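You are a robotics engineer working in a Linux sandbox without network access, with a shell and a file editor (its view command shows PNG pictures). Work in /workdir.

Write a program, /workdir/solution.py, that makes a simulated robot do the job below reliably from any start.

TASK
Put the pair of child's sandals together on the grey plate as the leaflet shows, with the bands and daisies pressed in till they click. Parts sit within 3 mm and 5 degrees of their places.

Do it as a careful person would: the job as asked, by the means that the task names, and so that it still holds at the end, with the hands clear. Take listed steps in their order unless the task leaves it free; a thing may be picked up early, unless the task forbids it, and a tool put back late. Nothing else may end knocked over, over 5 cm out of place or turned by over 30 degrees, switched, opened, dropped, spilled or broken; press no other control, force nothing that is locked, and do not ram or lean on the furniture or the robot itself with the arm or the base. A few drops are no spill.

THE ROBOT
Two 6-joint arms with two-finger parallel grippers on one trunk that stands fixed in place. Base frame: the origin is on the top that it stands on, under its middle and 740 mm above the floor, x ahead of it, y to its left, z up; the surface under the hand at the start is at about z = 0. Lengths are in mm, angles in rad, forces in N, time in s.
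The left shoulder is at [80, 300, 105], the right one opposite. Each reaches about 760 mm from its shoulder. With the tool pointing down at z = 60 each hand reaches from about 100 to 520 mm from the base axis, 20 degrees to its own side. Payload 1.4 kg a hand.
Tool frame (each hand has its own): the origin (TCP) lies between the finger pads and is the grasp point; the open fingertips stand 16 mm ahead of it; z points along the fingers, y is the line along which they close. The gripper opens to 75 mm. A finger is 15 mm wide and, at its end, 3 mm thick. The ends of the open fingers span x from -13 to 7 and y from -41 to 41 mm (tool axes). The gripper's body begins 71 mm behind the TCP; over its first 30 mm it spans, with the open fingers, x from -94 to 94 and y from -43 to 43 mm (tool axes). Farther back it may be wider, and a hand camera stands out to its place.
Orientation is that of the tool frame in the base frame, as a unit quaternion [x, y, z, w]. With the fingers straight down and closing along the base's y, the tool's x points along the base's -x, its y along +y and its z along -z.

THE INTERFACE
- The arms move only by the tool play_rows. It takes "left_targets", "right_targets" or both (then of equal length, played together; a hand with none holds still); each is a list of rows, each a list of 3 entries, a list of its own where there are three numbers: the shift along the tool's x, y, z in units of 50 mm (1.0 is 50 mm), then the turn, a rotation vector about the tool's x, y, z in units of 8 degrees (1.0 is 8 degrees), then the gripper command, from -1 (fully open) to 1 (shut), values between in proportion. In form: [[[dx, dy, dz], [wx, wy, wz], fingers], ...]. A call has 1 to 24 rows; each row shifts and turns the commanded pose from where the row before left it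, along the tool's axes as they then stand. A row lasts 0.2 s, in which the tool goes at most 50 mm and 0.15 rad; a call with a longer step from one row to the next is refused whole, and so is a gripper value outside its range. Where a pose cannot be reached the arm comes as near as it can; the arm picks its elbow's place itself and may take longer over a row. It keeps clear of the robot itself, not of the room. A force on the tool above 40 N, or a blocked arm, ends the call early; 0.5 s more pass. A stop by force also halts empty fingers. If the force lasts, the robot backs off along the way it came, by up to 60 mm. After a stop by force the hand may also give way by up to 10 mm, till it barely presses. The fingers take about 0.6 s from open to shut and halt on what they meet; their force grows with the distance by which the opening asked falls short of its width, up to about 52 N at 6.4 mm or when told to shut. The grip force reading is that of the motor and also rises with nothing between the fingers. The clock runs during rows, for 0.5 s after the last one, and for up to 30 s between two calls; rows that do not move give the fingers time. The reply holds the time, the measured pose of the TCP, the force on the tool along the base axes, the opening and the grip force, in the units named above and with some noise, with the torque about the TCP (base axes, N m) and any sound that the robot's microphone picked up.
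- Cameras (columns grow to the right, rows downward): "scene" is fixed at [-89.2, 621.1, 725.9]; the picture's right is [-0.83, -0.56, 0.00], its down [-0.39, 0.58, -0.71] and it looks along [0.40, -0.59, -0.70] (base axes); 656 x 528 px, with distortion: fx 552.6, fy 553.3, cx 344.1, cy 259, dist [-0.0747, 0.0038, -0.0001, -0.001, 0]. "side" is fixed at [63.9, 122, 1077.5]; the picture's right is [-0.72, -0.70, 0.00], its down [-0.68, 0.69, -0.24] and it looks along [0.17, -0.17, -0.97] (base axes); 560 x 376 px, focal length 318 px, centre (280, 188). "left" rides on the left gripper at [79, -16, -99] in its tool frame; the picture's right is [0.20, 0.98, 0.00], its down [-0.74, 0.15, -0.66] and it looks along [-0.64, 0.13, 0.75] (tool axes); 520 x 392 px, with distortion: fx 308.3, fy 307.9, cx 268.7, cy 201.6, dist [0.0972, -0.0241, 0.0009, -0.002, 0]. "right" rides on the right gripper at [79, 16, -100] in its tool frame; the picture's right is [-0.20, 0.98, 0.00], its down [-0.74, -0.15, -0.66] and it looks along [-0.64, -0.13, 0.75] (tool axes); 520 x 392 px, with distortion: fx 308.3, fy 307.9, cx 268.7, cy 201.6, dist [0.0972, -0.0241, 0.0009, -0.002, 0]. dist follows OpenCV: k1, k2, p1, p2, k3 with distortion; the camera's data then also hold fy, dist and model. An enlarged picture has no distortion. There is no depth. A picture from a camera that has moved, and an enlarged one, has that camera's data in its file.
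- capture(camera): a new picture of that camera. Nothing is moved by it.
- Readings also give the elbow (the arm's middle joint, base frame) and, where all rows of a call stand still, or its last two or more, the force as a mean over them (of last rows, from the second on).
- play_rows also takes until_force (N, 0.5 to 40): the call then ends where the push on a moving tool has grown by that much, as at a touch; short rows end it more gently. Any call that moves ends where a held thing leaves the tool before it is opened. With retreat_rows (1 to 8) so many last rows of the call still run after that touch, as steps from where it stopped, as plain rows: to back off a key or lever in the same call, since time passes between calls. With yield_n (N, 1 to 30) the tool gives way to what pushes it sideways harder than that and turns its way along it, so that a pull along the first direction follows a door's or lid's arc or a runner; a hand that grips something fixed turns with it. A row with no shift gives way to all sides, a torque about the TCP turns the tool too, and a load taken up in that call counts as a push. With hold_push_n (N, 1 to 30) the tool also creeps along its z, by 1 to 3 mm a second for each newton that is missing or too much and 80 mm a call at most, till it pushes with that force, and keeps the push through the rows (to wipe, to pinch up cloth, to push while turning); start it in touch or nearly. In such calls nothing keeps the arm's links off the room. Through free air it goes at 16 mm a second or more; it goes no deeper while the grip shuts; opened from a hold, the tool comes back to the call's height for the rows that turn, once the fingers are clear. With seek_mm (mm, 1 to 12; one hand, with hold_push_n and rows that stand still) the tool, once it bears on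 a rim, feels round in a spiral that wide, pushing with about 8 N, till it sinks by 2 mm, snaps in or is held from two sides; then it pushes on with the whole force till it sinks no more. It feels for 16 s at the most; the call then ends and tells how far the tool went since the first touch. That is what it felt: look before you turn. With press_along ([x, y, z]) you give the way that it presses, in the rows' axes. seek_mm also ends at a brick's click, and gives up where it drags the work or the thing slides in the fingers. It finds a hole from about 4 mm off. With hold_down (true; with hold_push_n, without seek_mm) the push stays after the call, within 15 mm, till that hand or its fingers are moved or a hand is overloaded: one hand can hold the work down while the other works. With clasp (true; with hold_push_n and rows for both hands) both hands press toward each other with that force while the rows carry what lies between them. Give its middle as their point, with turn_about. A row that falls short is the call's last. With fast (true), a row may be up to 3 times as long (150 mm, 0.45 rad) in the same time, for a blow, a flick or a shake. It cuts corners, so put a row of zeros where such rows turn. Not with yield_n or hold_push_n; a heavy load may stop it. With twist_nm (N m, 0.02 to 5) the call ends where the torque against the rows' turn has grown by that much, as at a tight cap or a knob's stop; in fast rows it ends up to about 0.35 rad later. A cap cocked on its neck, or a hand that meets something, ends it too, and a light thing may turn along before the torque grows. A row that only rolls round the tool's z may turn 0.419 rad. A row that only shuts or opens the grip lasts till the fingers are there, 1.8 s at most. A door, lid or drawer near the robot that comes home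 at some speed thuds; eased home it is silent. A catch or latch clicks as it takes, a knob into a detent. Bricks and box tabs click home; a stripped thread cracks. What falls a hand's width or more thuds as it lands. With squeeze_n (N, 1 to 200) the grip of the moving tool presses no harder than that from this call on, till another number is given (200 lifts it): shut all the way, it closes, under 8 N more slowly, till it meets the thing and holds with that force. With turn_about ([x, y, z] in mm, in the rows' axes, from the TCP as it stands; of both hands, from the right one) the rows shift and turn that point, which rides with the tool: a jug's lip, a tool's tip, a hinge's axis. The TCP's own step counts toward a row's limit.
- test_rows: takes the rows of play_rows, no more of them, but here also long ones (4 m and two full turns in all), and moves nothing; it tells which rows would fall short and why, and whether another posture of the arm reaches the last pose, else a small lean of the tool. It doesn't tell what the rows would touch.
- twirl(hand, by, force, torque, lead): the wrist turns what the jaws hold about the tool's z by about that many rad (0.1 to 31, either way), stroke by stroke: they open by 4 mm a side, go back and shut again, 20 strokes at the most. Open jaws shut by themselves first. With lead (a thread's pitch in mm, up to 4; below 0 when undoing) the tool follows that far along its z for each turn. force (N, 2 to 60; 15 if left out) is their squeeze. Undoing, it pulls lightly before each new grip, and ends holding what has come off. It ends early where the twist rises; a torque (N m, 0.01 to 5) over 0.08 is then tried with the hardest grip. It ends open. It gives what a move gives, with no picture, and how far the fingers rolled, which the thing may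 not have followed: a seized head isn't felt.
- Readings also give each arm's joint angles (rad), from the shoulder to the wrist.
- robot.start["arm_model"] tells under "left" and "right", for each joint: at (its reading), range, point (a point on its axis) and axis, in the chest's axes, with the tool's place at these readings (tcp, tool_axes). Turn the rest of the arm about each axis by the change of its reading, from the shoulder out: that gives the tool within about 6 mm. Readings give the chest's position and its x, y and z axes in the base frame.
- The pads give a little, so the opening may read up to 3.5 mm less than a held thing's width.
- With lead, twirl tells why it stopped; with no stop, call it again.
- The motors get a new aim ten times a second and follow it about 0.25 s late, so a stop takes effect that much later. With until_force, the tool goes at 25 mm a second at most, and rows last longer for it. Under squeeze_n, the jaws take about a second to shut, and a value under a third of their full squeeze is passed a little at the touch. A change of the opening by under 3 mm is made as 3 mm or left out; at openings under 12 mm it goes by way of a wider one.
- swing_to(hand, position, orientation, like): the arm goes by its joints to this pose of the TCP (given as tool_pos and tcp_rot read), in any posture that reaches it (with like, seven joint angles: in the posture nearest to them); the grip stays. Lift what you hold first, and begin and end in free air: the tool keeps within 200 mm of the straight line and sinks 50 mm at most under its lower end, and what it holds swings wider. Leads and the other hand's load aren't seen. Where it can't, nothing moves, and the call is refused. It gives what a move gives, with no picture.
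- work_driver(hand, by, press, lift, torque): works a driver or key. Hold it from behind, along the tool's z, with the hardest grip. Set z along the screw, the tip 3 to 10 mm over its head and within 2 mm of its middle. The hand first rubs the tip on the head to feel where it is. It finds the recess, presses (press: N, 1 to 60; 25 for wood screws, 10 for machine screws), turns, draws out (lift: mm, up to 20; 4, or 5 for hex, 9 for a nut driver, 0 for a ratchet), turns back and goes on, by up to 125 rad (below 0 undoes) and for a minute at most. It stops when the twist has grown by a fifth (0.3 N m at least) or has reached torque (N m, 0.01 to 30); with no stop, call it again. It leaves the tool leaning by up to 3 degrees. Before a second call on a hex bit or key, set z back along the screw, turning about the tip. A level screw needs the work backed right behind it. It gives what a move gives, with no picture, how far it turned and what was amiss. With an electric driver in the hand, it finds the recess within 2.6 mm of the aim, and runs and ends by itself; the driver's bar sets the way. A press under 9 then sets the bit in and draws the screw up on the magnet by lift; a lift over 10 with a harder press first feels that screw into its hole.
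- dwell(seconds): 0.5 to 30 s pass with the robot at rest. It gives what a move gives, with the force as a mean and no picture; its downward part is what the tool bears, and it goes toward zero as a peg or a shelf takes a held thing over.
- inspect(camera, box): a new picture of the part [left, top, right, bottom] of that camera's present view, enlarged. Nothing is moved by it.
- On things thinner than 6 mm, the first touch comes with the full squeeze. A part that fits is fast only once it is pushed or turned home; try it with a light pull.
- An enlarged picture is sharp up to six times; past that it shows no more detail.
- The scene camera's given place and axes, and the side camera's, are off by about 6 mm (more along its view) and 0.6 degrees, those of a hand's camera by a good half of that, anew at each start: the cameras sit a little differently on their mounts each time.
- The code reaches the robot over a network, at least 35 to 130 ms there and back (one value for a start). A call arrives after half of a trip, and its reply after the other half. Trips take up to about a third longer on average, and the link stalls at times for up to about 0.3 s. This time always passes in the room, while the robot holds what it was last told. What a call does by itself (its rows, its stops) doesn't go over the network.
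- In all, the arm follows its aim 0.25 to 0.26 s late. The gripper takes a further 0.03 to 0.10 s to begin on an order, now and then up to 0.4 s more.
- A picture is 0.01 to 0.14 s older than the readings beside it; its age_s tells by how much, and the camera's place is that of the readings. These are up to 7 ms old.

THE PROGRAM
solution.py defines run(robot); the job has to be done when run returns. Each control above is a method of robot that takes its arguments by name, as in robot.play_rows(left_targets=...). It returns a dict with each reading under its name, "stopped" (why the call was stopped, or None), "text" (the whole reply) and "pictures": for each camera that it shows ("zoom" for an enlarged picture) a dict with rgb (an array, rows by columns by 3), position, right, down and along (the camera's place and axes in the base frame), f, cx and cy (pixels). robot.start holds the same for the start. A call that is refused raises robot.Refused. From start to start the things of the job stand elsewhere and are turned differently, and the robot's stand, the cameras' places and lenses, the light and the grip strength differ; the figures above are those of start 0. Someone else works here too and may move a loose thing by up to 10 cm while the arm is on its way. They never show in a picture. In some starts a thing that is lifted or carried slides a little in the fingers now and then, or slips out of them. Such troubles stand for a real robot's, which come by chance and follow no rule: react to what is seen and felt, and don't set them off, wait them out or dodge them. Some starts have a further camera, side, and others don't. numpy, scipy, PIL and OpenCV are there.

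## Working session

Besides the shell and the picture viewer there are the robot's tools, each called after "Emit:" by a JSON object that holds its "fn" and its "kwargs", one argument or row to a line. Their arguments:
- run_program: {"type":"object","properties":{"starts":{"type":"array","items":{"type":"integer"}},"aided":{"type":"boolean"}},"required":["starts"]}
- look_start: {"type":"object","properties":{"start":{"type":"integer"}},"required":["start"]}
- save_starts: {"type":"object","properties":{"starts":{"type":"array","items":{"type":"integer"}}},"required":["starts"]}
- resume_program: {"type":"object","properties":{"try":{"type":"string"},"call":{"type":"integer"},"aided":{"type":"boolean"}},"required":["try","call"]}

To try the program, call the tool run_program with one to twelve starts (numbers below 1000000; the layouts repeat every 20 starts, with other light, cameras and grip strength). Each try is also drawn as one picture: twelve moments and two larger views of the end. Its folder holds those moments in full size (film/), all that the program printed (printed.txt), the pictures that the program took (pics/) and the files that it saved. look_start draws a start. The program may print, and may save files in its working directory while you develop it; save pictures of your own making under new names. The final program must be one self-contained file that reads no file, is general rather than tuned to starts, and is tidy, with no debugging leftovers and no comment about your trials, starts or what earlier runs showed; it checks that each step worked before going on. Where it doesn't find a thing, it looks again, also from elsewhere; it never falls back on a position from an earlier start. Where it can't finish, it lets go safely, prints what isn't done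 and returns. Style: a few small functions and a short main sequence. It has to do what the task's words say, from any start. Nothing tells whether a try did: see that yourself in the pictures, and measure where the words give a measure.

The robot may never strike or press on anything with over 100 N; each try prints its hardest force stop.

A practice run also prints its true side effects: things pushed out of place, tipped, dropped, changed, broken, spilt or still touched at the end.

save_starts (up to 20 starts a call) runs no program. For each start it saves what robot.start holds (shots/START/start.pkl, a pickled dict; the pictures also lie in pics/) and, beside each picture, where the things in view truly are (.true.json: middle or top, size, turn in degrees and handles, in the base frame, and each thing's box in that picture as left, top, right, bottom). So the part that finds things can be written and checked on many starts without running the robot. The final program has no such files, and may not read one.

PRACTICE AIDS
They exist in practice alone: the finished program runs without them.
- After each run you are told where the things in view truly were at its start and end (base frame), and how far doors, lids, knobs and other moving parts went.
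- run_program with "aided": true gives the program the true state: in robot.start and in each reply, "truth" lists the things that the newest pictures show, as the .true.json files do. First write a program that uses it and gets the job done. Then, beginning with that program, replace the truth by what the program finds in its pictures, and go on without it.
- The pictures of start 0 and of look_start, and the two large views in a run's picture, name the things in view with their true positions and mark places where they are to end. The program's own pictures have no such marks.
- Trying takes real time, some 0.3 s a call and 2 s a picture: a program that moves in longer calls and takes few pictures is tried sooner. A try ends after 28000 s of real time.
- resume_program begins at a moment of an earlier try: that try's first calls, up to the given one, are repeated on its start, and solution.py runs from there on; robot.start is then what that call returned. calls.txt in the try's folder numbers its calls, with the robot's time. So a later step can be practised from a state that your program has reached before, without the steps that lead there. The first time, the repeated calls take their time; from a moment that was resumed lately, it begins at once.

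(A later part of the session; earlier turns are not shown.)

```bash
    offset = steps[best] + .25 * np.clip((after - before) / np.maximum(2 * peak - before - after, 1e-6), -1, 1)
    good = score[i, best] > .12
    return (rim[keep, 0][good], (uv + offset[:, None] * normals)[good], normals[good], np.ones(good.sum())), len(uv)


def find_holes(view, shape, T, clear, reach):
    """Finds the middle of each visible hole from its dark disc and then from its rim."""
    found, expected = [NOTHING], 0
    rays, radii = at_height(circle(1, 24), 0), np.arange(-1.6, 1.61, .1)
    for *place, radius in shape.holes:
        local = apply(T, place)
        if T[:3, 2] @ unit(local) > -.25 or not sample(clear, view.pixels(apply(T, place + radius * rays))).all():
            continue
        expected += 16
        middle, wide = np.array(place), min(reach * local[2] / view.focal[0], 12)
        grid = np.arange(-wide - 2 * radius, wide + 2 * radius, .5)
        patch = middle + np.stack(np.broadcast_arrays(grid[None], grid[:, None], 0), -1)
        dark = sample(view.map('dark'), view.pixels(apply(T, patch)))
        blob = cv2.GaussianBlur(dark, (0, 0), 1.2 * radius) - cv2.GaussianBlur(dark, (0, 0), 3 * radius)
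        middle = patch.reshape(-1, 3)[(blob * (length(patch - middle) <= wide + .5)).argmax()]
        for _ in range(3):
            lines = middle + rays[:, None] * (radius + radii)[:, None]
            light = sample(view.rgb, view.pixels(apply(T, lines))).mean(-1)
            rise = gaussian_filter1d(light, 2, axis=1, order=1)
            weights = np.maximum(rise - .6 * rise.max(1, keepdims=True), 0) + 1e-9
            offsets = weights @ radii / weights.sum(1)
            move = 2 * offsets @ rays / len(rays)
            middle = middle + move
        round_enough = (offsets - rays @ move).std() < .3 and abs(offsets.mean()) < .6
        if round_enough and np.median(light[:, 0] / light[:, -1].clip(1)) < .85:
            found.append((np.array([place] * 2), view.pixels(apply(T, [middle] * 2)), np.eye(2), np.full(2, 8.)))
    return found, expected


def measure(view, body, clear, reach):
    T = view.relative(body)
    found, expected = find_holes(view, body.shape, T, clear, reach)
    for colour, rim in body.shape.rims:
        edges, count = find_rim(view, body.shape, T, colour, rim, clear, reach)
        found.append(edges)
        expected += count
    return Sighting(view, body, found, expected)


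def solve(sightings, unknowns, tolerance, rounds=2):
    """Changes the unknowns so that the bodies' points fall where they were seen."""
    index = {id(unknown): slice(6 * i, 6 * i + 6) for i, unknown in enumerate(unknowns)}
    stiffness = np.concatenate([unknown.spread for unknown in unknowns]) ** -2
    for _ in range(rounds):
        H, g = np.diag(stiffness), stiffness * np.concatenate([unknown.error() for unknown in unknowns])
        for sighting in sightings:
            effect = np.zeros((6, len(g)))
            for sign, effects in ((1, sighting.body.effects(sighting.view.postures)), (-1, sighting.view.effects())):
                for unknown, twist in effects:
                    if id(unknown) in index:
                        effect[:, index[id(unknown)]] += sign * twist
            curvature, gradient = sighting.equations(tolerance)
            H += effect.T @ curvature @ effect
            g += effect.T @ gradient
        for unknown, change in zip(unknowns, np.linalg.solve(H, -g).reshape(-1, 6)):
            unknown.step(change)


def plays(views):
    return list({id(p.play): p.play for view in views for p in view.postures.values()}.values())


def track(views, bodies, unknowns, reaches=(10, 6, 4, 2.5), covers=lambda view, body: ()):
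    """Measures and fits in turn, each time nearer to the expected edges."""
    pairs = [(view, body, view.clear(covers(view, body))) for view in views for body in bodies if view.sees(body)]
    sightings = []
    for reach in reaches:
        sightings = [measure(view, body, clear, reach) for view, body, clear in pairs]
        solve(sightings, unknowns, reach / 3)
    return sightings


def support(sightings, body, pixels=1.):
    """The share of a body's expected edges that were found in place, and their number."""
    own = [s for s in sightings if s.body is body]
    agreeing = sum(s.agreement(pixels) for s in own)
    return agreeing / max(sum(s.expected for s in own), 1), agreeing

E
cat > d_find.py <<'E'

# ---------------------------------------------------------------- finding things

class Ground:
    """A picture laid onto a level plane over the work area."""
    CORNER, EXTENT = np.array([40., -660.]), np.array([660, 1360])

    def __init__(self, view, z, step):
        self.step = step
        x, y = [np.arange(0, extent, step) + start for start, extent in zip(self.CORNER, self.EXTENT)]
        points = np.stack(np.broadcast_arrays(x[None], y[:, None], z), -1)
        local = apply(inv(view.camera()), points)
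        self.uv = view.pixels(local)
        steep = view.camera()[2, 3] - z > .4 * length(local)
        self.seen = (sample(view.clear(margin=4), self.uv) > 0) & steep & (local[..., 2] > 20)

    def lay(self, image):
        return sample(image, self.uv)

    def cells(self, points):
        return (points - self.CORNER) / self.step

    def places(self, cells):
        return cells * self.step + self.CORNER


def hole_patterns(view, z=25.):
    """Where dark dots form the pattern of a sole's holes: side, level pose and the dots' pixels."""
    ground = Ground(view, z, 1.)
    dark = ground.lay(view.map('dark'))
    blob = cv2.GaussianBlur(dark, (0, 0), 1.8) - cv2.GaussianBlur(dark, (0, 0), 4.5)
    peaks = (blob == cv2.dilate(blob, np.ones((7, 7)))) & (blob > .22) & (cv2.erode(ground.seen.view(np.uint8), np.ones((9, 9))) > 0)
    cells = np.argwhere(peaks)[:, ::-1].astype(float)
    ring = sample(cv2.GaussianBlur(dark, (0, 0), .8), cells[:, None] + circle(5.5, 12)) if len(cells) else np.zeros((0, 12))
    cells = cells[cv2.GaussianBlur(dark, (0, 0), 1.)[peaks] - np.sort(ring, 1)[:, -3] > .35]
    dots = ground.places(cells) @ (1, 1j)
    while len(dots) >= 5:
        tree, best = cKDTree(np.c_[dots.real, dots.imag]), (0,)
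        for side, (i, j) in itertools.product(SIDE, itertools.combinations(range(8), 2)):
            pattern = HOLES @ (1, 1j * SIDE[side])
            factor = (dots[:, None] - dots) / (pattern[i] - pattern[j])
            a, b = np.nonzero(abs(abs(factor) - 1) < .12)
            if len(a) and abs(pattern[i] - pattern[j]) > 55:
                places = dots[a, None] + factor[a, b, None] * (pattern - pattern[i])
                distance, nearest = tree.query(np.stack([places.real, places.imag], -1))
                scores = np.maximum(1 - (distance / 4) ** 2, 0).sum(1)
                k = scores.argmax()
                if scores[k] > best[0]:
                    best = (scores[k], side, distance[k] < 4, nearest[k], factor[a[k], b[k]], places[k, 0], pattern[0])
        if best[0] < 4.3:
            return
        _, side, hit, nearest, factor, first, first_in_pattern = best
        origin, matched = first - factor * first_in_pattern, dots[nearest[hit]]
        yield (side, shift(origin.real, origin.imag, z) @ turn('z', np.angle(factor)), hit,
               view.project(np.c_[matched.real, matched.imag, np.full(hit.sum(), z)]))
        dots = np.delete(dots, nearest[hit])


def holed_soles(view, shapes):
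    """Sightings of the cork platforms and footbeds in a picture, each with a body of its own."""
    for side, T, hit, uv in hole_patterns(view):
        inner = view.project(apply(T, at_height(HOLES[hit] * (1, SIDE[side]) * (1, .6) + (9, 0), 0)))
        red, green, blue = np.median(sample(view.rgb, inner), 0) + 10
        kind = 'cork' if red > 1.5 * blue else 'footbed'
        body = Body(kind, side, shapes[kind, side], T @ shift(z=-THICKNESS[kind]), spread((50, 50, 15), (6, 6, 40)))
        points = np.repeat(body.shape.holes[hit, :3], 2, 0)
        dots = (points, np.repeat(uv, 2, 0), np.tile(np.eye(2), (len(uv), 1)), np.full(len(points), 8.))
        solve([Sighting(view, body, [dots], 0)], [body.pose], 4, 4)
        sightings = track([view], [body], [body.pose], (4, 2.5))
        share, count = support(sightings, body)
        if share > .55 and count >= 64:
            yield sightings[0]


def match_outline(views, colour, rim, z, yaws, step=2.5):
    """Level poses at which the pictures' edges run along a flat figure's rim, the best first."""
    total, seen = 0, 0
    for view in views:
        ground = Ground(view, z, step)
        level = cv2.GaussianBlur(ground.lay(cv2.GaussianBlur(view.map(colour), (0, 0), 1.)), (0, 0), .8)
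        inner = cv2.erode(ground.seen.view(np.uint8), np.ones((5, 5)))
        slope = np.dstack(np.gradient(level)[::-1])
        total, seen = total - slope / (length(slope)[..., None] + .05) * inner[..., None], seen + inner
    field = (total / np.maximum(seen, 1)[..., None]).astype(np.float32)
    half = int(length(rim[:, 0, :2]).max() / step) + 2
    found = []
    for yaw in yaws:
        R = turn('z', yaw)[:2, :2]
        kernel = np.zeros((2 * half + 1, 2 * half + 1, 2), np.float32)
        column, row = np.round(rim[:, 0, :2] @ R.T / step).astype(int).T + half
        np.add.at(kernel, (row, column), rim[:, 2, :2] @ R.T / len(rim))
        score = sum(cv2.filter2D(field[..., k], -1, kernel[..., k], borderType=cv2.BORDER_CONSTANT) for k in (0, 1))
        peaks = (score == cv2.dilate(score, np.ones((21, 21)))) & (score > .6 * score.max())
        found += [(score[row, column], shift(*ground.places(np.array([column, row])), z) @ turn('z', yaw))
                  for row, column in np.argwhere(peaks)]
    return sorted(found, key=lambda item: -item[0])

E
cat > ../dev/lib.py <<'E'
import glob,pickle,sys,time
for _f in sorted(glob.glob('/workdir/src/[a-y]_*.py')): exec(compile(open(_f).read(),_f,'exec'))
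np.set_printoptions(precision=2, suppress=True, linewidth=170)
def save(name,im): cv2.imwrite('/workdir/pics/'+name+'.png',np.clip(im,0,255).astype(np.uint8)[...,::-1] if im.ndim==3 else im)
def tile(ims,cols):
    ims=list(ims); ims+= [ims[0]*0]*(-len(ims)%cols); return np.vstack([np.hstack(ims[i:i+cols]) for i in range(0,len(ims),cols)])
def jq(r,h): return np.array(r[h+'_joint angles'])[[0,1,3,4,5,6]]
def load_old(run,start=None):
    L=pickle.load(open(f'/workdir/runs/{run}/log.pkl','rb'))
    st=L[-1]['start'] if L[-1]['tag']=='start' else pickle.load(open(f'/workdir/shots/{start}/start.pkl','rb'))
    arms={h:Arm(h,inv(links(h,np.array(st['arm_model'][h]['at'])[[0,1,3,4,5,6]])[-1])@camera_pose(st['pictures'][h])) for h in SIDE}
    views=[];last=None
    for l in L:
        if l['tag']=='start': continue
        c=l['cam']
        if last is None or last['r']['clock']!=l['r']['clock'] or last['cam']!=c:
            P={h:Posture(arms[h],inverse(h,camera_pose(l['pic'])@inv(arms[h].given_mount)) if h==c else jq(l['r'],h),l['r'][h+'_grip_width']) for h in SIDE}
        v=View(l['pic'],c,P);v.tag=l['tag'];v.truth=l.get('truth');views.append(v);last=l
    return arms,views,st
def overlay(view,bodies=(),sightings=(),scale=1,grip=False):
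    im=cv2.resize(np.clip(view.rgb,0,255).astype(np.uint8),None,fx=scale,fy=scale,interpolation=cv2.INTER_CUBIC)
    def dot(p,c,r=0): cv2.circle(im,tuple(int(round(v)) for v in (p+.5)*scale-.5),r,c,-1)
    masks=[(view.draw(b.shape,view.relative(b)),(255,0,0)) for b in bodies if view.sees(b)]+([(view.grippers(),(0,255,255))] if grip else [])
    for m,c in masks:
        for k in cv2.findContours(m,cv2.RETR_LIST,cv2.CHAIN_APPROX_NONE)[0]:
            for p in k[:,0]: dot(p,c)
    for s in sightings:
        if s.view is view:
            for p,m in zip(s.uv,s.misses()): dot(p,(0,0,255) if abs(m)<1 else (255,0,255),1)
    return im
def rectify(view,F,xr,yr,res):
    x,y=np.meshgrid(np.arange(*xr,res),np.arange(yr[1],yr[0],-res))
    uv=view.project(apply(F,np.stack([x,y,0*x],-1))).astype(np.float32)
    return cv2.remap(view.rgb,uv[...,0],uv[...,1],cv2.INTER_CUBIC),sample(view.clear(margin=4),uv)
def grid(im,xr,yr,res,step=10):
    im=np.clip(im,0,255).astype(np.uint8)
    for x in range(int(np.ceil(xr[0]/step))*step,int(xr[1]),step):
        u=int(round((x-xr[0])/res)); im[:,u]=im[:,u]*.6+np.array([255,60,60])*.4; cv2.putText(im,str(x),(u+1,10),0,.35,(255,255,0),1)
    for y in range(int(np.ceil((yr[0]+.01)/step))*step,int(yr[1]),step):
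        v=int(round((yr[1]-y)/res)); im[v]=im[v]*.6+np.array([255,60,60])*.4; cv2.putText(im,str(y),(1,v-1),0,.35,(255,255,0),1)
    return im
E
cd ../dev; cat > u1.py <<'E'
from lib import *
t=time.time();shapes={(k,s):sole_shape(k,s) for k in THICKNESS for s in SIDE};print(time.time()-t)
for st in (0,3,8,11,13,15,18,19):
    arms,views,start=load_old(f'008_start{st}')
    views=[v for v in views if v.tag=='survey']
    for h in SIDE:
        c=np.array([np.median(v.rgb[250:330,240:300].reshape(-1,3),0) for v in views if v.side==h]);lc=np.log(c[:,[0,2]]/c[:,1:2])
        print(st,h,'finger',c[:,1].round(),lc.mean(0),lc.std(0))
        for v in views:
            if v.side==h: v.rgb*=np.float32(np.exp(-np.r_[np.median(lc,0)[0],0,np.median(lc,0)[1]]))
    t=time.time()
    for i,v in enumerate(views):
        print(i,[(s.body.kind[0]+s.body.side[0],round(support([s],s.body)[0],2),int(s.body.pose.T[1,3])) for s in holed_soles(v,shapes)],end=' ')
    print(time.time()-t)
E
python3 u1.py
```

```text
0.08896708488464355
0 left finger [ 49.  46.  41.  49.  41.  41.  42.  95. 116. 159. 180.  47.] [-0.    0.01] [0.02 0.04]
0 right finger [106.  82. 178. 132.  69. 102.  52.  58.  55.  53.  53.  50.] [-0.01  0.01] [0.01 0.03]
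0 [('fl', np.float64(0.99), 325), ('cl', np.float64(0.86), 226)] 1 [('fl', np.float64(1.0), 330), ('cl', np.float64(1.0), 230)] 2 [('cl', np.float64(1.0), 233)] 3 [] 4 [] 5 [] 6 [('cl', np.float64(1.0), 251)] 7 [] 8 [('fl', np.float64(0.84), 350), ('cl', np.float64(1.0), 251)] 9 [] 10 [] 11 [('cl', np.float64(1.0), 242), ('fl', np.float64(0.85), 341)] 12 [('fr', np.float64(1.0), -426), ('cr', np.float64(1.0), -327)] 13 [('cr', np.float64(1.0), -335)] 14 [] 15 [] 16 [] 17 [] 18 [] 19 [] 20 [('cr', np.float64(1.0), -317), ('fr', np.float64(0.83), -416)] 21 [] 22 [('fr', np.float64(1.0), -427)] 23 [('fr', np.float64(0.9), -434)] 2.9478652477264404
3 left finger [74. 64. 65. 62. 58. 51. 79. 69. 74. 68. 89. 74.] [ 0.08 -0.  ] [0.01 0.02]
3 right finger [ 78.  75.  92. 109.  98.  88.  74.  80.  79.  61.  81.  73.] [0.01 0.03] [0.01 0.01]
0 [('fl', np.float64(1.0), 463), ('cl', np.float64(1.0), 364)] 1 [('cl', np.float64(1.0), 358)] 2 [] 3 [] 4 [] 5 [] 6 [] 7 [('cr', np.float64(1.0), -226), ('fr', np.float64(0.96), -325)] 8 [('cl', np.float64(1.0), 339), ('fl', np.float64(0.98), 439)] 9 [] 10 [('fl', np.float64(1.0), 453)] 11 [('fl', np.float64(0.97), 459), ('cl', np.float64(1.0), 359)] 12 [('fr', np.float64(1.0), -306), ('cr', np.float64(1.0), -206)] 13 [('fr', np.float64(1.0), -302), ('cr', np.float64(1.0), -202)] 14 [('cr', np.float64(1.0), -216)] 15 [] 16 [] 17 [] 18 [('cr', np.float64(1.0), -215)] 19 [('cr', np.float64(1.0), -213), ('cl', np.float64(1.0), 347)] 20 [('fr', np.float64(1.0), -313)] 21 [] 22 [] 23 [('cr', np.float64(1.0), -214), ('fr', np.float64(1.0), -313)] 2.91572642326355
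8 left finger [ 32.  40.  30.  38.  34.  33.  38.  70.  89. 142. 165.  38.] [ 0.07 -0.05] [0.02 0.04]
8 right finger [ 85.  76. 143. 102.  62.  96.  43.  44.  42.  39.  42.  35.] [ 0.   -0.02] [0.01 0.03]
0 [('cl', np.float64(1.0), 259)] 1 [('cl', np.float64(1.0), 251), ('fl', np.float64(0.74), 351)] 2 [] 3 [] 4 [] 5 [] 6 [('cl', np.float64(1.0), 260)] 7 [] 8 [('fl', np.float64(0.64), 356), ('cl', np.float64(1.0), 256)] 9 [] 10 [] 11 [('cl', np.float64(1.0), 261), ('fl', np.float64(0.73), 361)] 12 [('cr', np.float64(1.0), -284)] 13 [('cr', np.float64(1.0), -288)] 14 [] 15 [] 16 [] 17 [] 18 [] 19 [] 20 [('cr', np.float64(1.0), -334)] 21 [] 22 [] 23 [('cr', np.float64(1.0), -316), ('fr', np.float64(0.94), -416)] 3.0027565956115723
11 left finger [48. 45. 52. 52. 55. 43. 59. 57. 68. 79. 80. 64.] [-0.    0.01] [0.01 0.01]
11 right finger [58. 50. 63. 67. 63. 72. 53. 46. 52. 46. 45. 49.] [ 0.1  -0.07] [0.   0.01]
0 [('cl', np.float64(1.0), 318), ('fl', np.float64(1.0), 417)] 1 [('cl', np.float64(1.0), 323)] 2 [] 3 [] 4 [] 5 [] 6 [] 7 [] 8 [('cl', np.float64(1.0), 304), ('fl', np.float64(0.98), 403)] 9 [] 10 [] 11 [('fl', np.float64(0.91), 408), ('cl', np.float64(1.0), 308)] 12 [('cr', np.float64(1.0), -283)] 13 [('cr', np.float64(1.0), -278)] 14 [] 15 [] 16 [] 17 [] 18 [('cr', np.float64(1.0), -261)] 19 [('cl', np.float64(1.0), 321)] 20 [('fr', np.float64(0.99), -355), ('cr', np.float64(1.0), -256)] 21 [] 22 [] 23 [('cr', np.float64(1.0), -271), ('fr', np.float64(0.97), -371)] 2.943474769592285
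13 left finger [70. 62. 66. 84. 66. 68. 67. 67. 66. 75. 67. 64.] [-0.    0.02] [0.   0.01]
13 right finger [68. 62. 68. 77. 79. 68. 70. 65. 66. 74. 74. 68.] [-0.01  0.02] [0.01 0.01]
0 [('cl', np.float64(1.0), 306)] 1 [('cl', np.float64(1.0), 308)] 2 [] 3 [] 4 [] 5 [] 6 [] 7 [] 8 [('cl', np.float64(1.0), 305), ('fl', np.float64(1.0), 404)] 9 [] 10 [] 11 [('fl', np.float64(1.0), 402), ('cl', np.float64(1.0), 302)] 12 [('cr', np.float64(1.0), -272)] 13 [('cr', np.float64(1.0), -263), ('fr', np.float64(1.0), -363)] 14 [] 15 [] 16 [] 17 [] 18 [('cr', np.float64(1.0), -260)] 19 [('cl', np.float64(1.0), 310)] 20 [('fr', np.float64(0.96), -357), ('cr', np.float64(1.0), -258)] 21 [] 22 [] 23 [('cr', np.float64(1.0), -264), ('fr', np.float64(1.0), -364)] 2.7010927200317383
15 left finger [65. 59. 65. 64. 63. 62. 73. 62. 60. 78. 63. 62.] [ 0.02 -0.  ] [0.   0.01]
15 right finger [61. 67. 77. 79. 82. 71. 84. 71. 69. 77. 65. 63.] [-0.05  0.02] [0.01 0.01]
0 [('fl', np.float64(1.0), 504), ('cl', np.float64(1.0), 405)] 1 [] 2 [] 3 [] 4 [] 5 [] 6 [] 7 [('fr', np.float64(0.95), -260), ('cr', np.float64(1.0), -160)] 8 [('cl', np.float64(1.0), 411)] 9 [] 10 [('fl', np.float64(1.0), 507), ('cl', np.float64(1.0), 408)] 11 [('cl', np.float64(1.0), 416), ('fl', np.float64(0.99), 515)] 12 [('fr', np.float64(1.0), -254)] 13 [('fr', np.float64(1.0), -258)] 14 [('cr', np.float64(1.0), -155), ('fr', np.float64(1.0), -255)] 15 [] 16 [('cr', np.float64(1.0), -169)] 17 [] 18 [('cr', np.float64(1.0), -168), ('fr', np.float64(0.97), -268)] 19 [('cr', np.float64(1.0), -179)] 20 [('fr', np.float64(0.93), -277)] 21 [] 22 [] 23 [('fr', np.float64(0.99), -261), ('cr', np.float64(1.0), -161)] 3.1317033767700195
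18 left finger [ 52.  42.  42.  43.  45.  37.  44. 104. 102. 153. 195.  51.] [-0.07  0.09] [0.01 0.03]
18 right finger [ 91.  62. 139. 126.  73. 108.  49.  58.  56.  46.  49.  47.] [-0.02  0.06] [0.01 0.03]
0 [('cl', np.float64(1.0), 207), ('fl', np.float64(0.78), 306)] 1 [('fl', np.float64(0.91), 318)] 2 [('cl', np.float64(1.0), 204)] 3 [] 4 [] 5 [] 6 [('cl', np.float64(1.0), 205)] 7 [('cl', np.float64(1.0), 221)] 8 [('fl', np.float64(0.73), 322)] 9 [] 10 [] 11 [('fl', np.float64(0.88), 304), ('cl', np.float64(1.0), 205)] 12 [('fr', np.float64(0.91), -440), ('cr', np.float64(1.0), -340)] 13 [] 14 [] 15 [] 16 [] 17 [] 18 [] 19 [] 20 [('cr', np.float64(1.0), -372)] 21 [] 22 [('fr', np.float64(1.0), -459)] 23 [('fr', np.float64(0.93), -455), ('cr', np.float64(1.0), -356)] 2.8933746814727783
19 left finger [ 51.  48.  53.  53.  55.  53.  64.  81.  83.  84. 184.  59.] [ 0.   -0.02] [0.01 0.02]
19 right finger [61. 42. 60. 65. 51. 60. 50. 48. 48. 47. 53. 41.] [ 0.01 -0.05] [0.01 0.02]
0 [('fl', np.float64(0.64), 502)] 1 [] 2 [] 3 [] 4 [] 5 [] 6 [] 7 [('fr', np.float64(0.93), -237)] 8 [('cl', np.float64(1.0), 419)] 9 [] 10 [('fl', np.float64(0.71), 507), ('cl', np.float64(1.0), 408)] 11 [('cl', np.float64(1.0), 404)] 12 [('fr', np.float64(1.0), -231)] 13 [] 14 [('cr', np.float64(1.0), -149)] 15 [] 16 [] 17 [] 18 [('cr', np.float64(1.0), -178)] 19 [('cr', np.float64(1.0), -172)] 20 [('fr', np.float64(0.99), -266)] 21 [] 22 [] 23 [('fr', np.float64(0.99), -257), ('cr', np.float64(1.0), -158)] 2.8794829845428467
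```

```bash
cd /workdir; ls -la . src dev; wc -l src/* dev/*; cat src/a_kin.py src/b_shapes.py
```

```text
.:
total 48
drwxr-xr-x  8 agent agent 4096 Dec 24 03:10 .
drwxr-xr-x 22 root  root  4096 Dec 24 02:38 ..
drwxr-xr-x  2 agent agent 4096 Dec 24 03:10 dev
-rw-r--r--  1 agent agent  623 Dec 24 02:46 mont.py
drwxr-xr-x  2 agent agent 4096 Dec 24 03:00 pics
drwxr-xr-x 16 agent agent 4096 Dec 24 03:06 runs
drwxr-xr-x 22 agent agent 4096 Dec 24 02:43 shots
-rw-r--r--  1 agent agent  671 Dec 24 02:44 show_starts.py
-rw-r--r--  1 agent agent 6692 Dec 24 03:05 solution.py
drwxr-xr-x  2 agent agent 4096 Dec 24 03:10 src
drwxr-xr-x  3 agent agent 4096 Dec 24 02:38 start0

dev:
total 5400
drwxr-xr-x 2 agent agent    4096 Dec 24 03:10 .
drwxr-xr-x 8 agent agent    4096 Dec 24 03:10 ..
-rw-r--r-- 1 agent agent    8951 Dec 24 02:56 ba.pkl
-rw-r--r-- 1 agent agent     385 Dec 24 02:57 cal6.py
-rw-r--r-- 1 agent agent    1308 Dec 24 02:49 e1.py
-rw-r--r-- 1 agent agent    1129 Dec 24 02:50 e2.py
-rw-r--r-- 1 agent agent    2308 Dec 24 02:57 e3.py
-rw-r--r-- 1 agent agent     975 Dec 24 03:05 e4.py
-rw-r--r-- 1 agent agent    3210 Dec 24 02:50 expbase.py
-rw-r--r-- 1 agent agent    2507 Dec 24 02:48 kin.py
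-rw-r--r-- 1 agent agent     857 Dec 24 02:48 kin0.py
-rw-r--r-- 1 agent agent    2782 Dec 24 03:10 lib.py
-rw-r--r-- 1 agent agent   14506 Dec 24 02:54 obs.pkl
-rw-r--r-- 1 agent agent    1185 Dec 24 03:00 off.py
-rw-r--r-- 1 agent agent    7802 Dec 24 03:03 outline.pkl
-rw-r--r-- 1 agent agent 5400266 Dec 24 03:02 soles.pkl
-rw-r--r-- 1 agent agent     558 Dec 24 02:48 t1.py
-rw-r--r-- 1 agent agent     288 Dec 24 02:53 t2.py
-rw-r--r-- 1 agent agent    3372 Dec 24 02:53 t3.py
-rw-r--r-- 1 agent agent    2030 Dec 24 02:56 t4.py
-rw-r--r-- 1 agent agent     671 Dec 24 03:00 t5.py
-rw-r--r-- 1 agent agent     828 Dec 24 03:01 t6.py
-rw-r--r-- 1 agent agent    1593 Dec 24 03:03 t7.py
-rw-r--r-- 1 agent agent     431 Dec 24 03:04 t8.py
-rw-r--r-- 1 agent agent    1464 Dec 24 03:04 t9.py
-rw-r--r-- 1 agent agent     809 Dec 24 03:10 u1.py

src:
total 48
drwxr-xr-x 2 agent agent  4096 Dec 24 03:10 .
drwxr-xr-x 8 agent agent  4096 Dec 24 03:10 ..
-rw-r--r-- 1 agent agent  4553 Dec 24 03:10 a_kin.py
-rw-r--r-- 1 agent agent  7459 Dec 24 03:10 b_shapes.py
-rw-r--r-- 1 agent agent 15930 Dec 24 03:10 c_vision.py
-rw-r--r-- 1 agent agent  5327 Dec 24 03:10 d_find.py
    122 src/a_kin.py
    155 src/b_shapes.py
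    354 src/c_vision.py
     97 src/d_find.py
     16 dev/ba.pkl
      6 dev/cal6.py
     30 dev/e1.py
     22 dev/e2.py
     35 dev/e3.py
     14 dev/e4.py
     57 dev/expbase.py
     83 dev/kin.py
     19 dev/kin0.py
     41 dev/lib.py
     26 dev/obs.pkl
     21 dev/off.py
     25 dev/outline.pkl
     76 dev/soles.pkl
     11 dev/t1.py
      7 dev/t2.py
     56 dev/t3.py
     36 dev/t4.py
     11 dev/t5.py
     15 dev/t6.py
     25 dev/t7.py
      9 dev/t8.py
     21 dev/t9.py
     14 dev/u1.py
   1404 total
"""Puts the pair of child's sandals together on the plate, in the order of the leaflet."""
import itertools

import cv2
import numpy as np
from scipy.ndimage import gaussian_filter1d
from scipy.spatial import ConvexHull, cKDTree
from scipy.spatial.transform import Rotation

# ---------------------------------------------------------------- poses (4 x 4 matrices, mm and rad)

SIDE = {'left': 1, 'right': -1}
DEGREE = np.pi / 180


def frame(rotation=np.eye(3), position=(0, 0, 0)):
    rotation, position = np.asarray(rotation), np.asarray(position)
    T = np.zeros(np.broadcast_shapes(rotation.shape[:-2], position.shape[:-1]) + (4, 4))
    T[..., :3, :3], T[..., :3, 3], T[..., 3, 3] = rotation, position, 1
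    return T


def shift(x=0., y=0., z=0.):
    return frame(position=np.stack(np.broadcast_arrays(x, y, z), -1))


def turn(axis, angle):
    i, j = {'x': (1, 2), 'y': (2, 0), 'z': (0, 1)}[axis]
    T = np.zeros(np.shape(angle) + (4, 4)) + np.eye(4)
    T[..., i, i] = T[..., j, j] = np.cos(angle)
    T[..., j, i] = np.sin(angle)
    T[..., i, j] = -T[..., j, i]
    return T


def inv(T):
    R = np.swapaxes(T[..., :3, :3], -1, -2)
    return frame(R, -(R @ T[..., :3, 3:])[..., 0])


def nudge(v):
    return frame(Rotation.from_rotvec(np.array(v[3:], float)).as_matrix(), v[:3])


def six(T):
    """The shift and the rotation vector of a pose."""
    return np.r_[T[:3, 3], Rotation.from_matrix(T[:3, :3]).as_rotvec()]


def apply(T, points):
    points = np.asarray(points, float)
    return points @ np.swapaxes(T[..., :3, :3], -1, -2) + (T[..., None, :3, 3] if T.ndim > 2 else T[:3, 3])


def length(v):
    return np.linalg.norm(v, axis=-1)


def unit(v):
    return v / (length(v)[..., None] + 1e-12)


def twists(T):
    """How shifts and turns along a frame's own axes move things in the base frame."""
    R = T[:3, :3]
    return np.block([[R, np.cross(T[:3, 3], R.T).T], [np.zeros((3, 3)), R]])


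# ---------------------------------------------------------------- the arms' kinematics

LIMITS = np.array([[-2.583, 3.019], [-1.535, 2.059], [0.40, 3.054], [-1.535, 1.535], [0.035, 3.106], [-2.059, 2.059]])
UPPER_ARM, FOREARM, WRIST = 264.05, (245., 60.), 74.
FLANGE = shift(166.3, 0, -44) @ turn('y', np.pi / 2)
MASSES = ((1, (0, 0, 132), 1.), (2, (122, 0, 50), .8), (3, (50, 0, 0), .4), (4, (0, 0, 0), .35), (5, (70, 0, -10), .6))


def links(side, q):
    """The frames of the six joints and of the tool."""
    s, q = SIDE[side], np.moveaxis(q, -1, 0)
    steps = [shift(60, 300 * s, 105) @ turn('z', -s * q[0]), shift(20) @ turn('y', q[1]),
             shift(z=UPPER_ARM) @ turn('y', q[2] - np.pi / 2), shift(FOREARM[0], 0, FOREARM[1]) @ turn('y', q[3]),
             shift(WRIST) @ turn('z', s * (q[4] - np.pi / 2)), turn('x', -s * q[5]), FLANGE]
    return list(itertools.accumulate(steps, np.matmul))


def inverse(side, T):
    """The joint angles for tool poses; not a number where a pose is too far away."""
    s, F = SIDE[side], T @ inv(FLANGE)
    x, y, z = np.moveaxis(F[..., :3, 3] - (60, 300 * s, 105), -1, 0)
    azimuth = np.arctan2(y, x)
    R = turn('z', -azimuth) @ F
    pitch, yaw = np.arctan2(-R[..., 2, 0], R[..., 0, 0]), np.arcsin(np.clip(R[..., 1, 0], -1, 1))
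    pitch = np.where(pitch < -np.pi / 2, pitch + 2 * np.pi, pitch)
    roll = np.arctan2(-R[..., 1, 2], R[..., 1, 1])
    out, up, fore = np.hypot(x, y) - 20 - WRIST * np.cos(pitch), z + WRIST * np.sin(pitch), np.hypot(*FOREARM)
    c = (out ** 2 + up ** 2 - UPPER_ARM ** 2 - fore ** 2) / (2 * UPPER_ARM * fore)
    bend = np.arccos(np.where(abs(c) <= 1, c, np.nan))
    shoulder = np.arctan2(out, up) - np.arctan2(fore * np.sin(bend), UPPER_ARM + fore * c)
    elbow = bend + np.arctan2(FOREARM[1], FOREARM[0])
    return np.stack([-s * azimuth, shoulder, elbow, pitch - shoulder - elbow + np.pi / 2,
                     s * yaw + np.pi / 2, -s * roll], -1)


def slack(q):
    """How far the nearest joint is from its end."""
    return np.nan_to_num(np.minimum(q - LIMITS[:, 0], LIMITS[:, 1] - q).min(-1), nan=-1.)


def joint_twists(side, q):
    s = SIDE[side]
    axes = zip(links(side, q), (2, 1, 1, 1, 2, 0), (-s, 1, 1, 1, s, -s))
    return np.array([sign * np.r_[np.cross(T[:3, 3], T[:3, i]), T[:3, i]] for T, i, sign in axes]).T


def weight_torques(side, q):
    frames, J = links(side, q), joint_twists(side, q)
    torques = np.zeros(6)
    for k, centre, mass in MASSES:
        rise = J[2] + np.cross(J[3:].T, apply(frames[k], centre))[:, 2]
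        torques[:k + 1] -= 0.00981 * mass * rise[:k + 1]
    return torques


# ---------------------------------------------------------------- the shapes of the things

OUTLINE = np.array([
    (105, 6.8), (100.3, 15.2), (95.9, 19.8), (87.8, 26.2), (78.6, 31.3), (70.6, 34.7), (61.4, 37.1), (50.4, 38.9),
    (35.6, 40.3), (27, 39.9), (14.1, 38.3), (4.1, 36.5), (-7.8, 33.6), (-15.8, 32.6), (-25.7, 32.2), (-43.7, 30.5),
    (-51.7, 30), (-65.6, 29.9), (-76.6, 30.1), (-82.6, 29.2), (-93.6, 25.4), (-99.1, 21.5), (-101.9, 17.8),
    (-105, 10.9), (-105, -7.9), (-101.5, -15.2), (-95.8, -21.1), (-88.7, -24.4), (-77.6, -27.2), (-67.6, -27.3),
    (-58.6, -26.9), (-27.7, -23.9), (-16.7, -23.5), (-8.8, -24.9), (9, -31.6), (23, -36.4), (33.9, -39.4),
    (42.1, -40.2), (54.2, -40.3), (62.2, -39.9), (70.3, -38.7), (77.4, -36.5), (88.5, -31.7), (95.2, -26.9),
    (101.3, -21), (105, -13.6)])
HOLES = np.array([(-71.1, 1.55), (52.5, -.85), (-6.1, 27.5), (-6.1, -19), (33.7, 33.85), (33.7, -32.75),
                  (68.6, 27.5), (76.2, -31.8)])
THICKNESS = {'tread': 7., 'cork': 14., 'footbed': 5.}
PLATE_TOP, BOARD_TOP, RAIL_TOP = 8., 8., 16.
ARCHES = {'instep': (2, 28.5, 18., 28.5), 'middle': (4, 34., 7.4, 23.6), 'toe': (6, 30.5, 6., 18.)}
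BAND_WIDTH, BAND_WALL, PEG_LENGTH = 16., 3., 12.
SOCKET_TOP = 30.
DAISY_THICKNESS, DAISY_PEG = 7., 5.5


def circle(radius, n=16, start=0.):
    angles = start + np.arange(n) * 2 * np.pi / n
    return radius * np.c_[np.cos(angles), np.sin(angles)]


def rectangle(x0, x1, y0, y1):
    return np.array([(x1, y1), (x0, y1), (x0, y0), (x1, y0)], float)


def at_height(outline, z):
    return np.c_[outline, np.full(len(outline), z)]


def prism(outline, bottom, top):
    return np.array([at_height(outline, bottom), at_height(outline, top)])


def spindle(centre, profile):
    return np.array([at_height(circle(radius, 12) + centre, z) for radius, z in profile])


def along(start, end, spacing):
    n = int(np.ceil(length(end - start) / spacing))
    return start + (np.arange(n)[:, None] + .5) / n * (end - start)


def fill(polygon, spacing):
    """Points that cover a flat polygon and its border."""
    border = np.vstack([polygon] + [along(a, b, spacing) for a, b in zip(polygon, np.roll(polygon, -1, 0))])
    axes = np.linalg.svd(polygon - polygon.mean(0))[2][:2]
    flat = ((polygon - polygon[0]) @ axes.T).astype(np.float32)
    grid = itertools.product(*[np.arange(a + spacing / 2, b, spacing) for a, b in zip(flat.min(0), flat.max(0))])
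    inner = [p for p in grid if cv2.pointPolygonTest(flat, p, False) > 0]
    return np.vstack([border, polygon[0] + np.reshape(inner, (-1, 2)) @ axes])


def thin_out(points, spacing):
    return points[np.unique(np.round(points / spacing), axis=0, return_index=True)[1]]


def painted_rim(outline, z, spacing):
    """Edge points (place, direction, outward, normals of two faces) of a figure on a level face."""
    points, up = at_height(outline, z), np.array([0, 0, 1.])
    sense = np.sign(cv2.contourArea(outline.astype(np.float32), oriented=True))
    return np.array([(p, unit(b - a), sense * np.cross(unit(b - a), up), up, up * 0)
                     for a, b in zip(points, np.roll(points, -1, 0)) for p in along(a, b, spacing)])


class Shape:
    """A solid made of stacks of rings, with the edges and holes that a camera can find on it."""

    def __init__(self, pieces, spacing, rims=(), outlined=None, holes=()):
        self.faces = []
        for rings in pieces:
            faces = [rings[0][::-1], rings[-1]]
            faces += [np.array([a[i - 1], a[i], b[i], b[i - 1]]) for a, b in zip(rings, rings[1:]) for i in range(len(a))]
            volume = sum(face[0] @ np.cross(face, np.roll(face, -1, 0)).sum(0) for face in faces)
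            self.faces += [face if volume > 0 else face[::-1] for face in faces]
        self.normals = unit(np.array([np.cross(face, np.roll(face, -1, 0)).sum(0) for face in self.faces]))
        self.corners = np.vstack(self.faces)
        self.ends = np.cumsum([len(face) for face in self.faces])
        self.cloud = thin_out(np.vstack([fill(face, spacing) for face in self.faces]), spacing * .7)
        self.centre = (self.corners.min(0) + self.corners.max(0)) / 2
        self.radius = length(self.corners - self.centre).max()
        self.rims = list(rims) + ([(outlined, self.edge_points(spacing))] if outlined else [])
        self.holes = np.reshape(holes, (-1, 4))

    def edge_points(self, spacing):
        seen, points = {}, []
        for face, normal in zip(self.faces, self.normals):
            for a, b in zip(face, np.roll(face, -1, 0)):
                other = seen.get((tuple(b), tuple(a)))
                seen[tuple(a), tuple(b)] = normal
                if other is not None and other @ normal < .9999:
                    points += [(p, unit(b - a), unit(normal + other), normal, other) for p in along(a, b, spacing)]
        return np.array(points)


def sole_shape(kind, side):
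    outline, holes, top = OUTLINE * (1, SIDE[side]), HOLES * (1, SIDE[side]), THICKNESS[kind]
    slab = prism(outline, 0, top)
    if kind == 'tread':
        posts = [spindle(hole, [(4, top), (4, 22), (2, 25)]) for hole in holes[:2]]
        return Shape([slab] + posts, 4, [('white', painted_rim(outline, top, 4))])
    radii = [4.15] * 2 + [2. if kind == 'cork' else 2.7] * 6
    rims = [('bright', painted_rim(outline, top, 4))] if kind == 'footbed' else []
    return Shape([slab], 4, rims, holes=np.c_[at_height(holes, top), radii])


def peg_places(kind, side):
    """The two pegs of a band in the frame of the sole."""
    first = ARCHES[kind][0]
    return HOLES[first:first + 2] * (1, SIDE[side])


def arch(kind, side, n=25):
    """The middle line of a band's arch and the outward normals along it."""
    _, across, middle, rise = ARCHES[kind]
    peg = np.diff(peg_places(kind, side), axis=0)[0] / 2
    angles = np.linspace(-1, 1, n) * np.arccos((2 - middle) / rise)
    y, z = across * np.sin(angles), middle + rise * np.cos(angles)
    normals = unit(np.c_[0 * y, np.sin(angles) / across, np.cos(angles) / rise])
    return np.c_[y * peg[0] / peg[1], y, z], normals


def band_shape(kind, side):
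    line, normals = arch(kind, side)
    section = rectangle(-1, 1, -1, 1) * (BAND_WIDTH / 2, BAND_WALL / 2)
    pieces = [np.array([[p + (u, 0, 0) + v * normal for u, v in section] for p, normal in zip(line, normals)])]
    pegs = peg_places(kind, side)
    for peg in pegs - pegs.mean(0):
        pieces.append(prism(rectangle(-8, 8, -3.7, 3.7) + peg, 0, 2.5))
        pieces.append(spindle(peg, [(.6, -PEG_LENGTH), (2, -PEG_LENGTH + 3.5), (2, 0)]))
    if kind == 'toe':
        pieces.append(prism(rectangle(-6, 6, -6, 6), line[:, 2].max(), SOCKET_TOP))
    shape = Shape(pieces[:1] + pieces[1::2], 2, outlined=kind)
    whole = Shape(pieces, 2)
    whole.rims, whole.leather = shape.rims, shape
    return whole


def daisy_shape():
    petal = circle(4.5, 16)[[12, 13, 14, 15, 0, 1, 2, 3]] + (7.5, 0)
    outline = np.vstack([apply(turn('z', k * np.pi / 3), at_height(petal, 0))[:, :2] for k in range(6)])
    flower = prism(outline, 0, DAISY_THICKNESS)
    rims = [('white', painted_rim(outline, DAISY_THICKNESS, 2))]
    return Shape([flower, spindle((0, 0), [(.6, -DAISY_PEG), (2, -3), (2, 0)])], 2, rims, outlined='white')


def plate_shape():
    prints = np.vstack([painted_rim((OUTLINE + (0, 50)) * (1, s), 0, 4) for s in (1, -1)])
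    border = rectangle(-118, 118, -100, 100)
    return Shape([prism(border, -PLATE_TOP, 0)], 6, [('dark', prints)])
```

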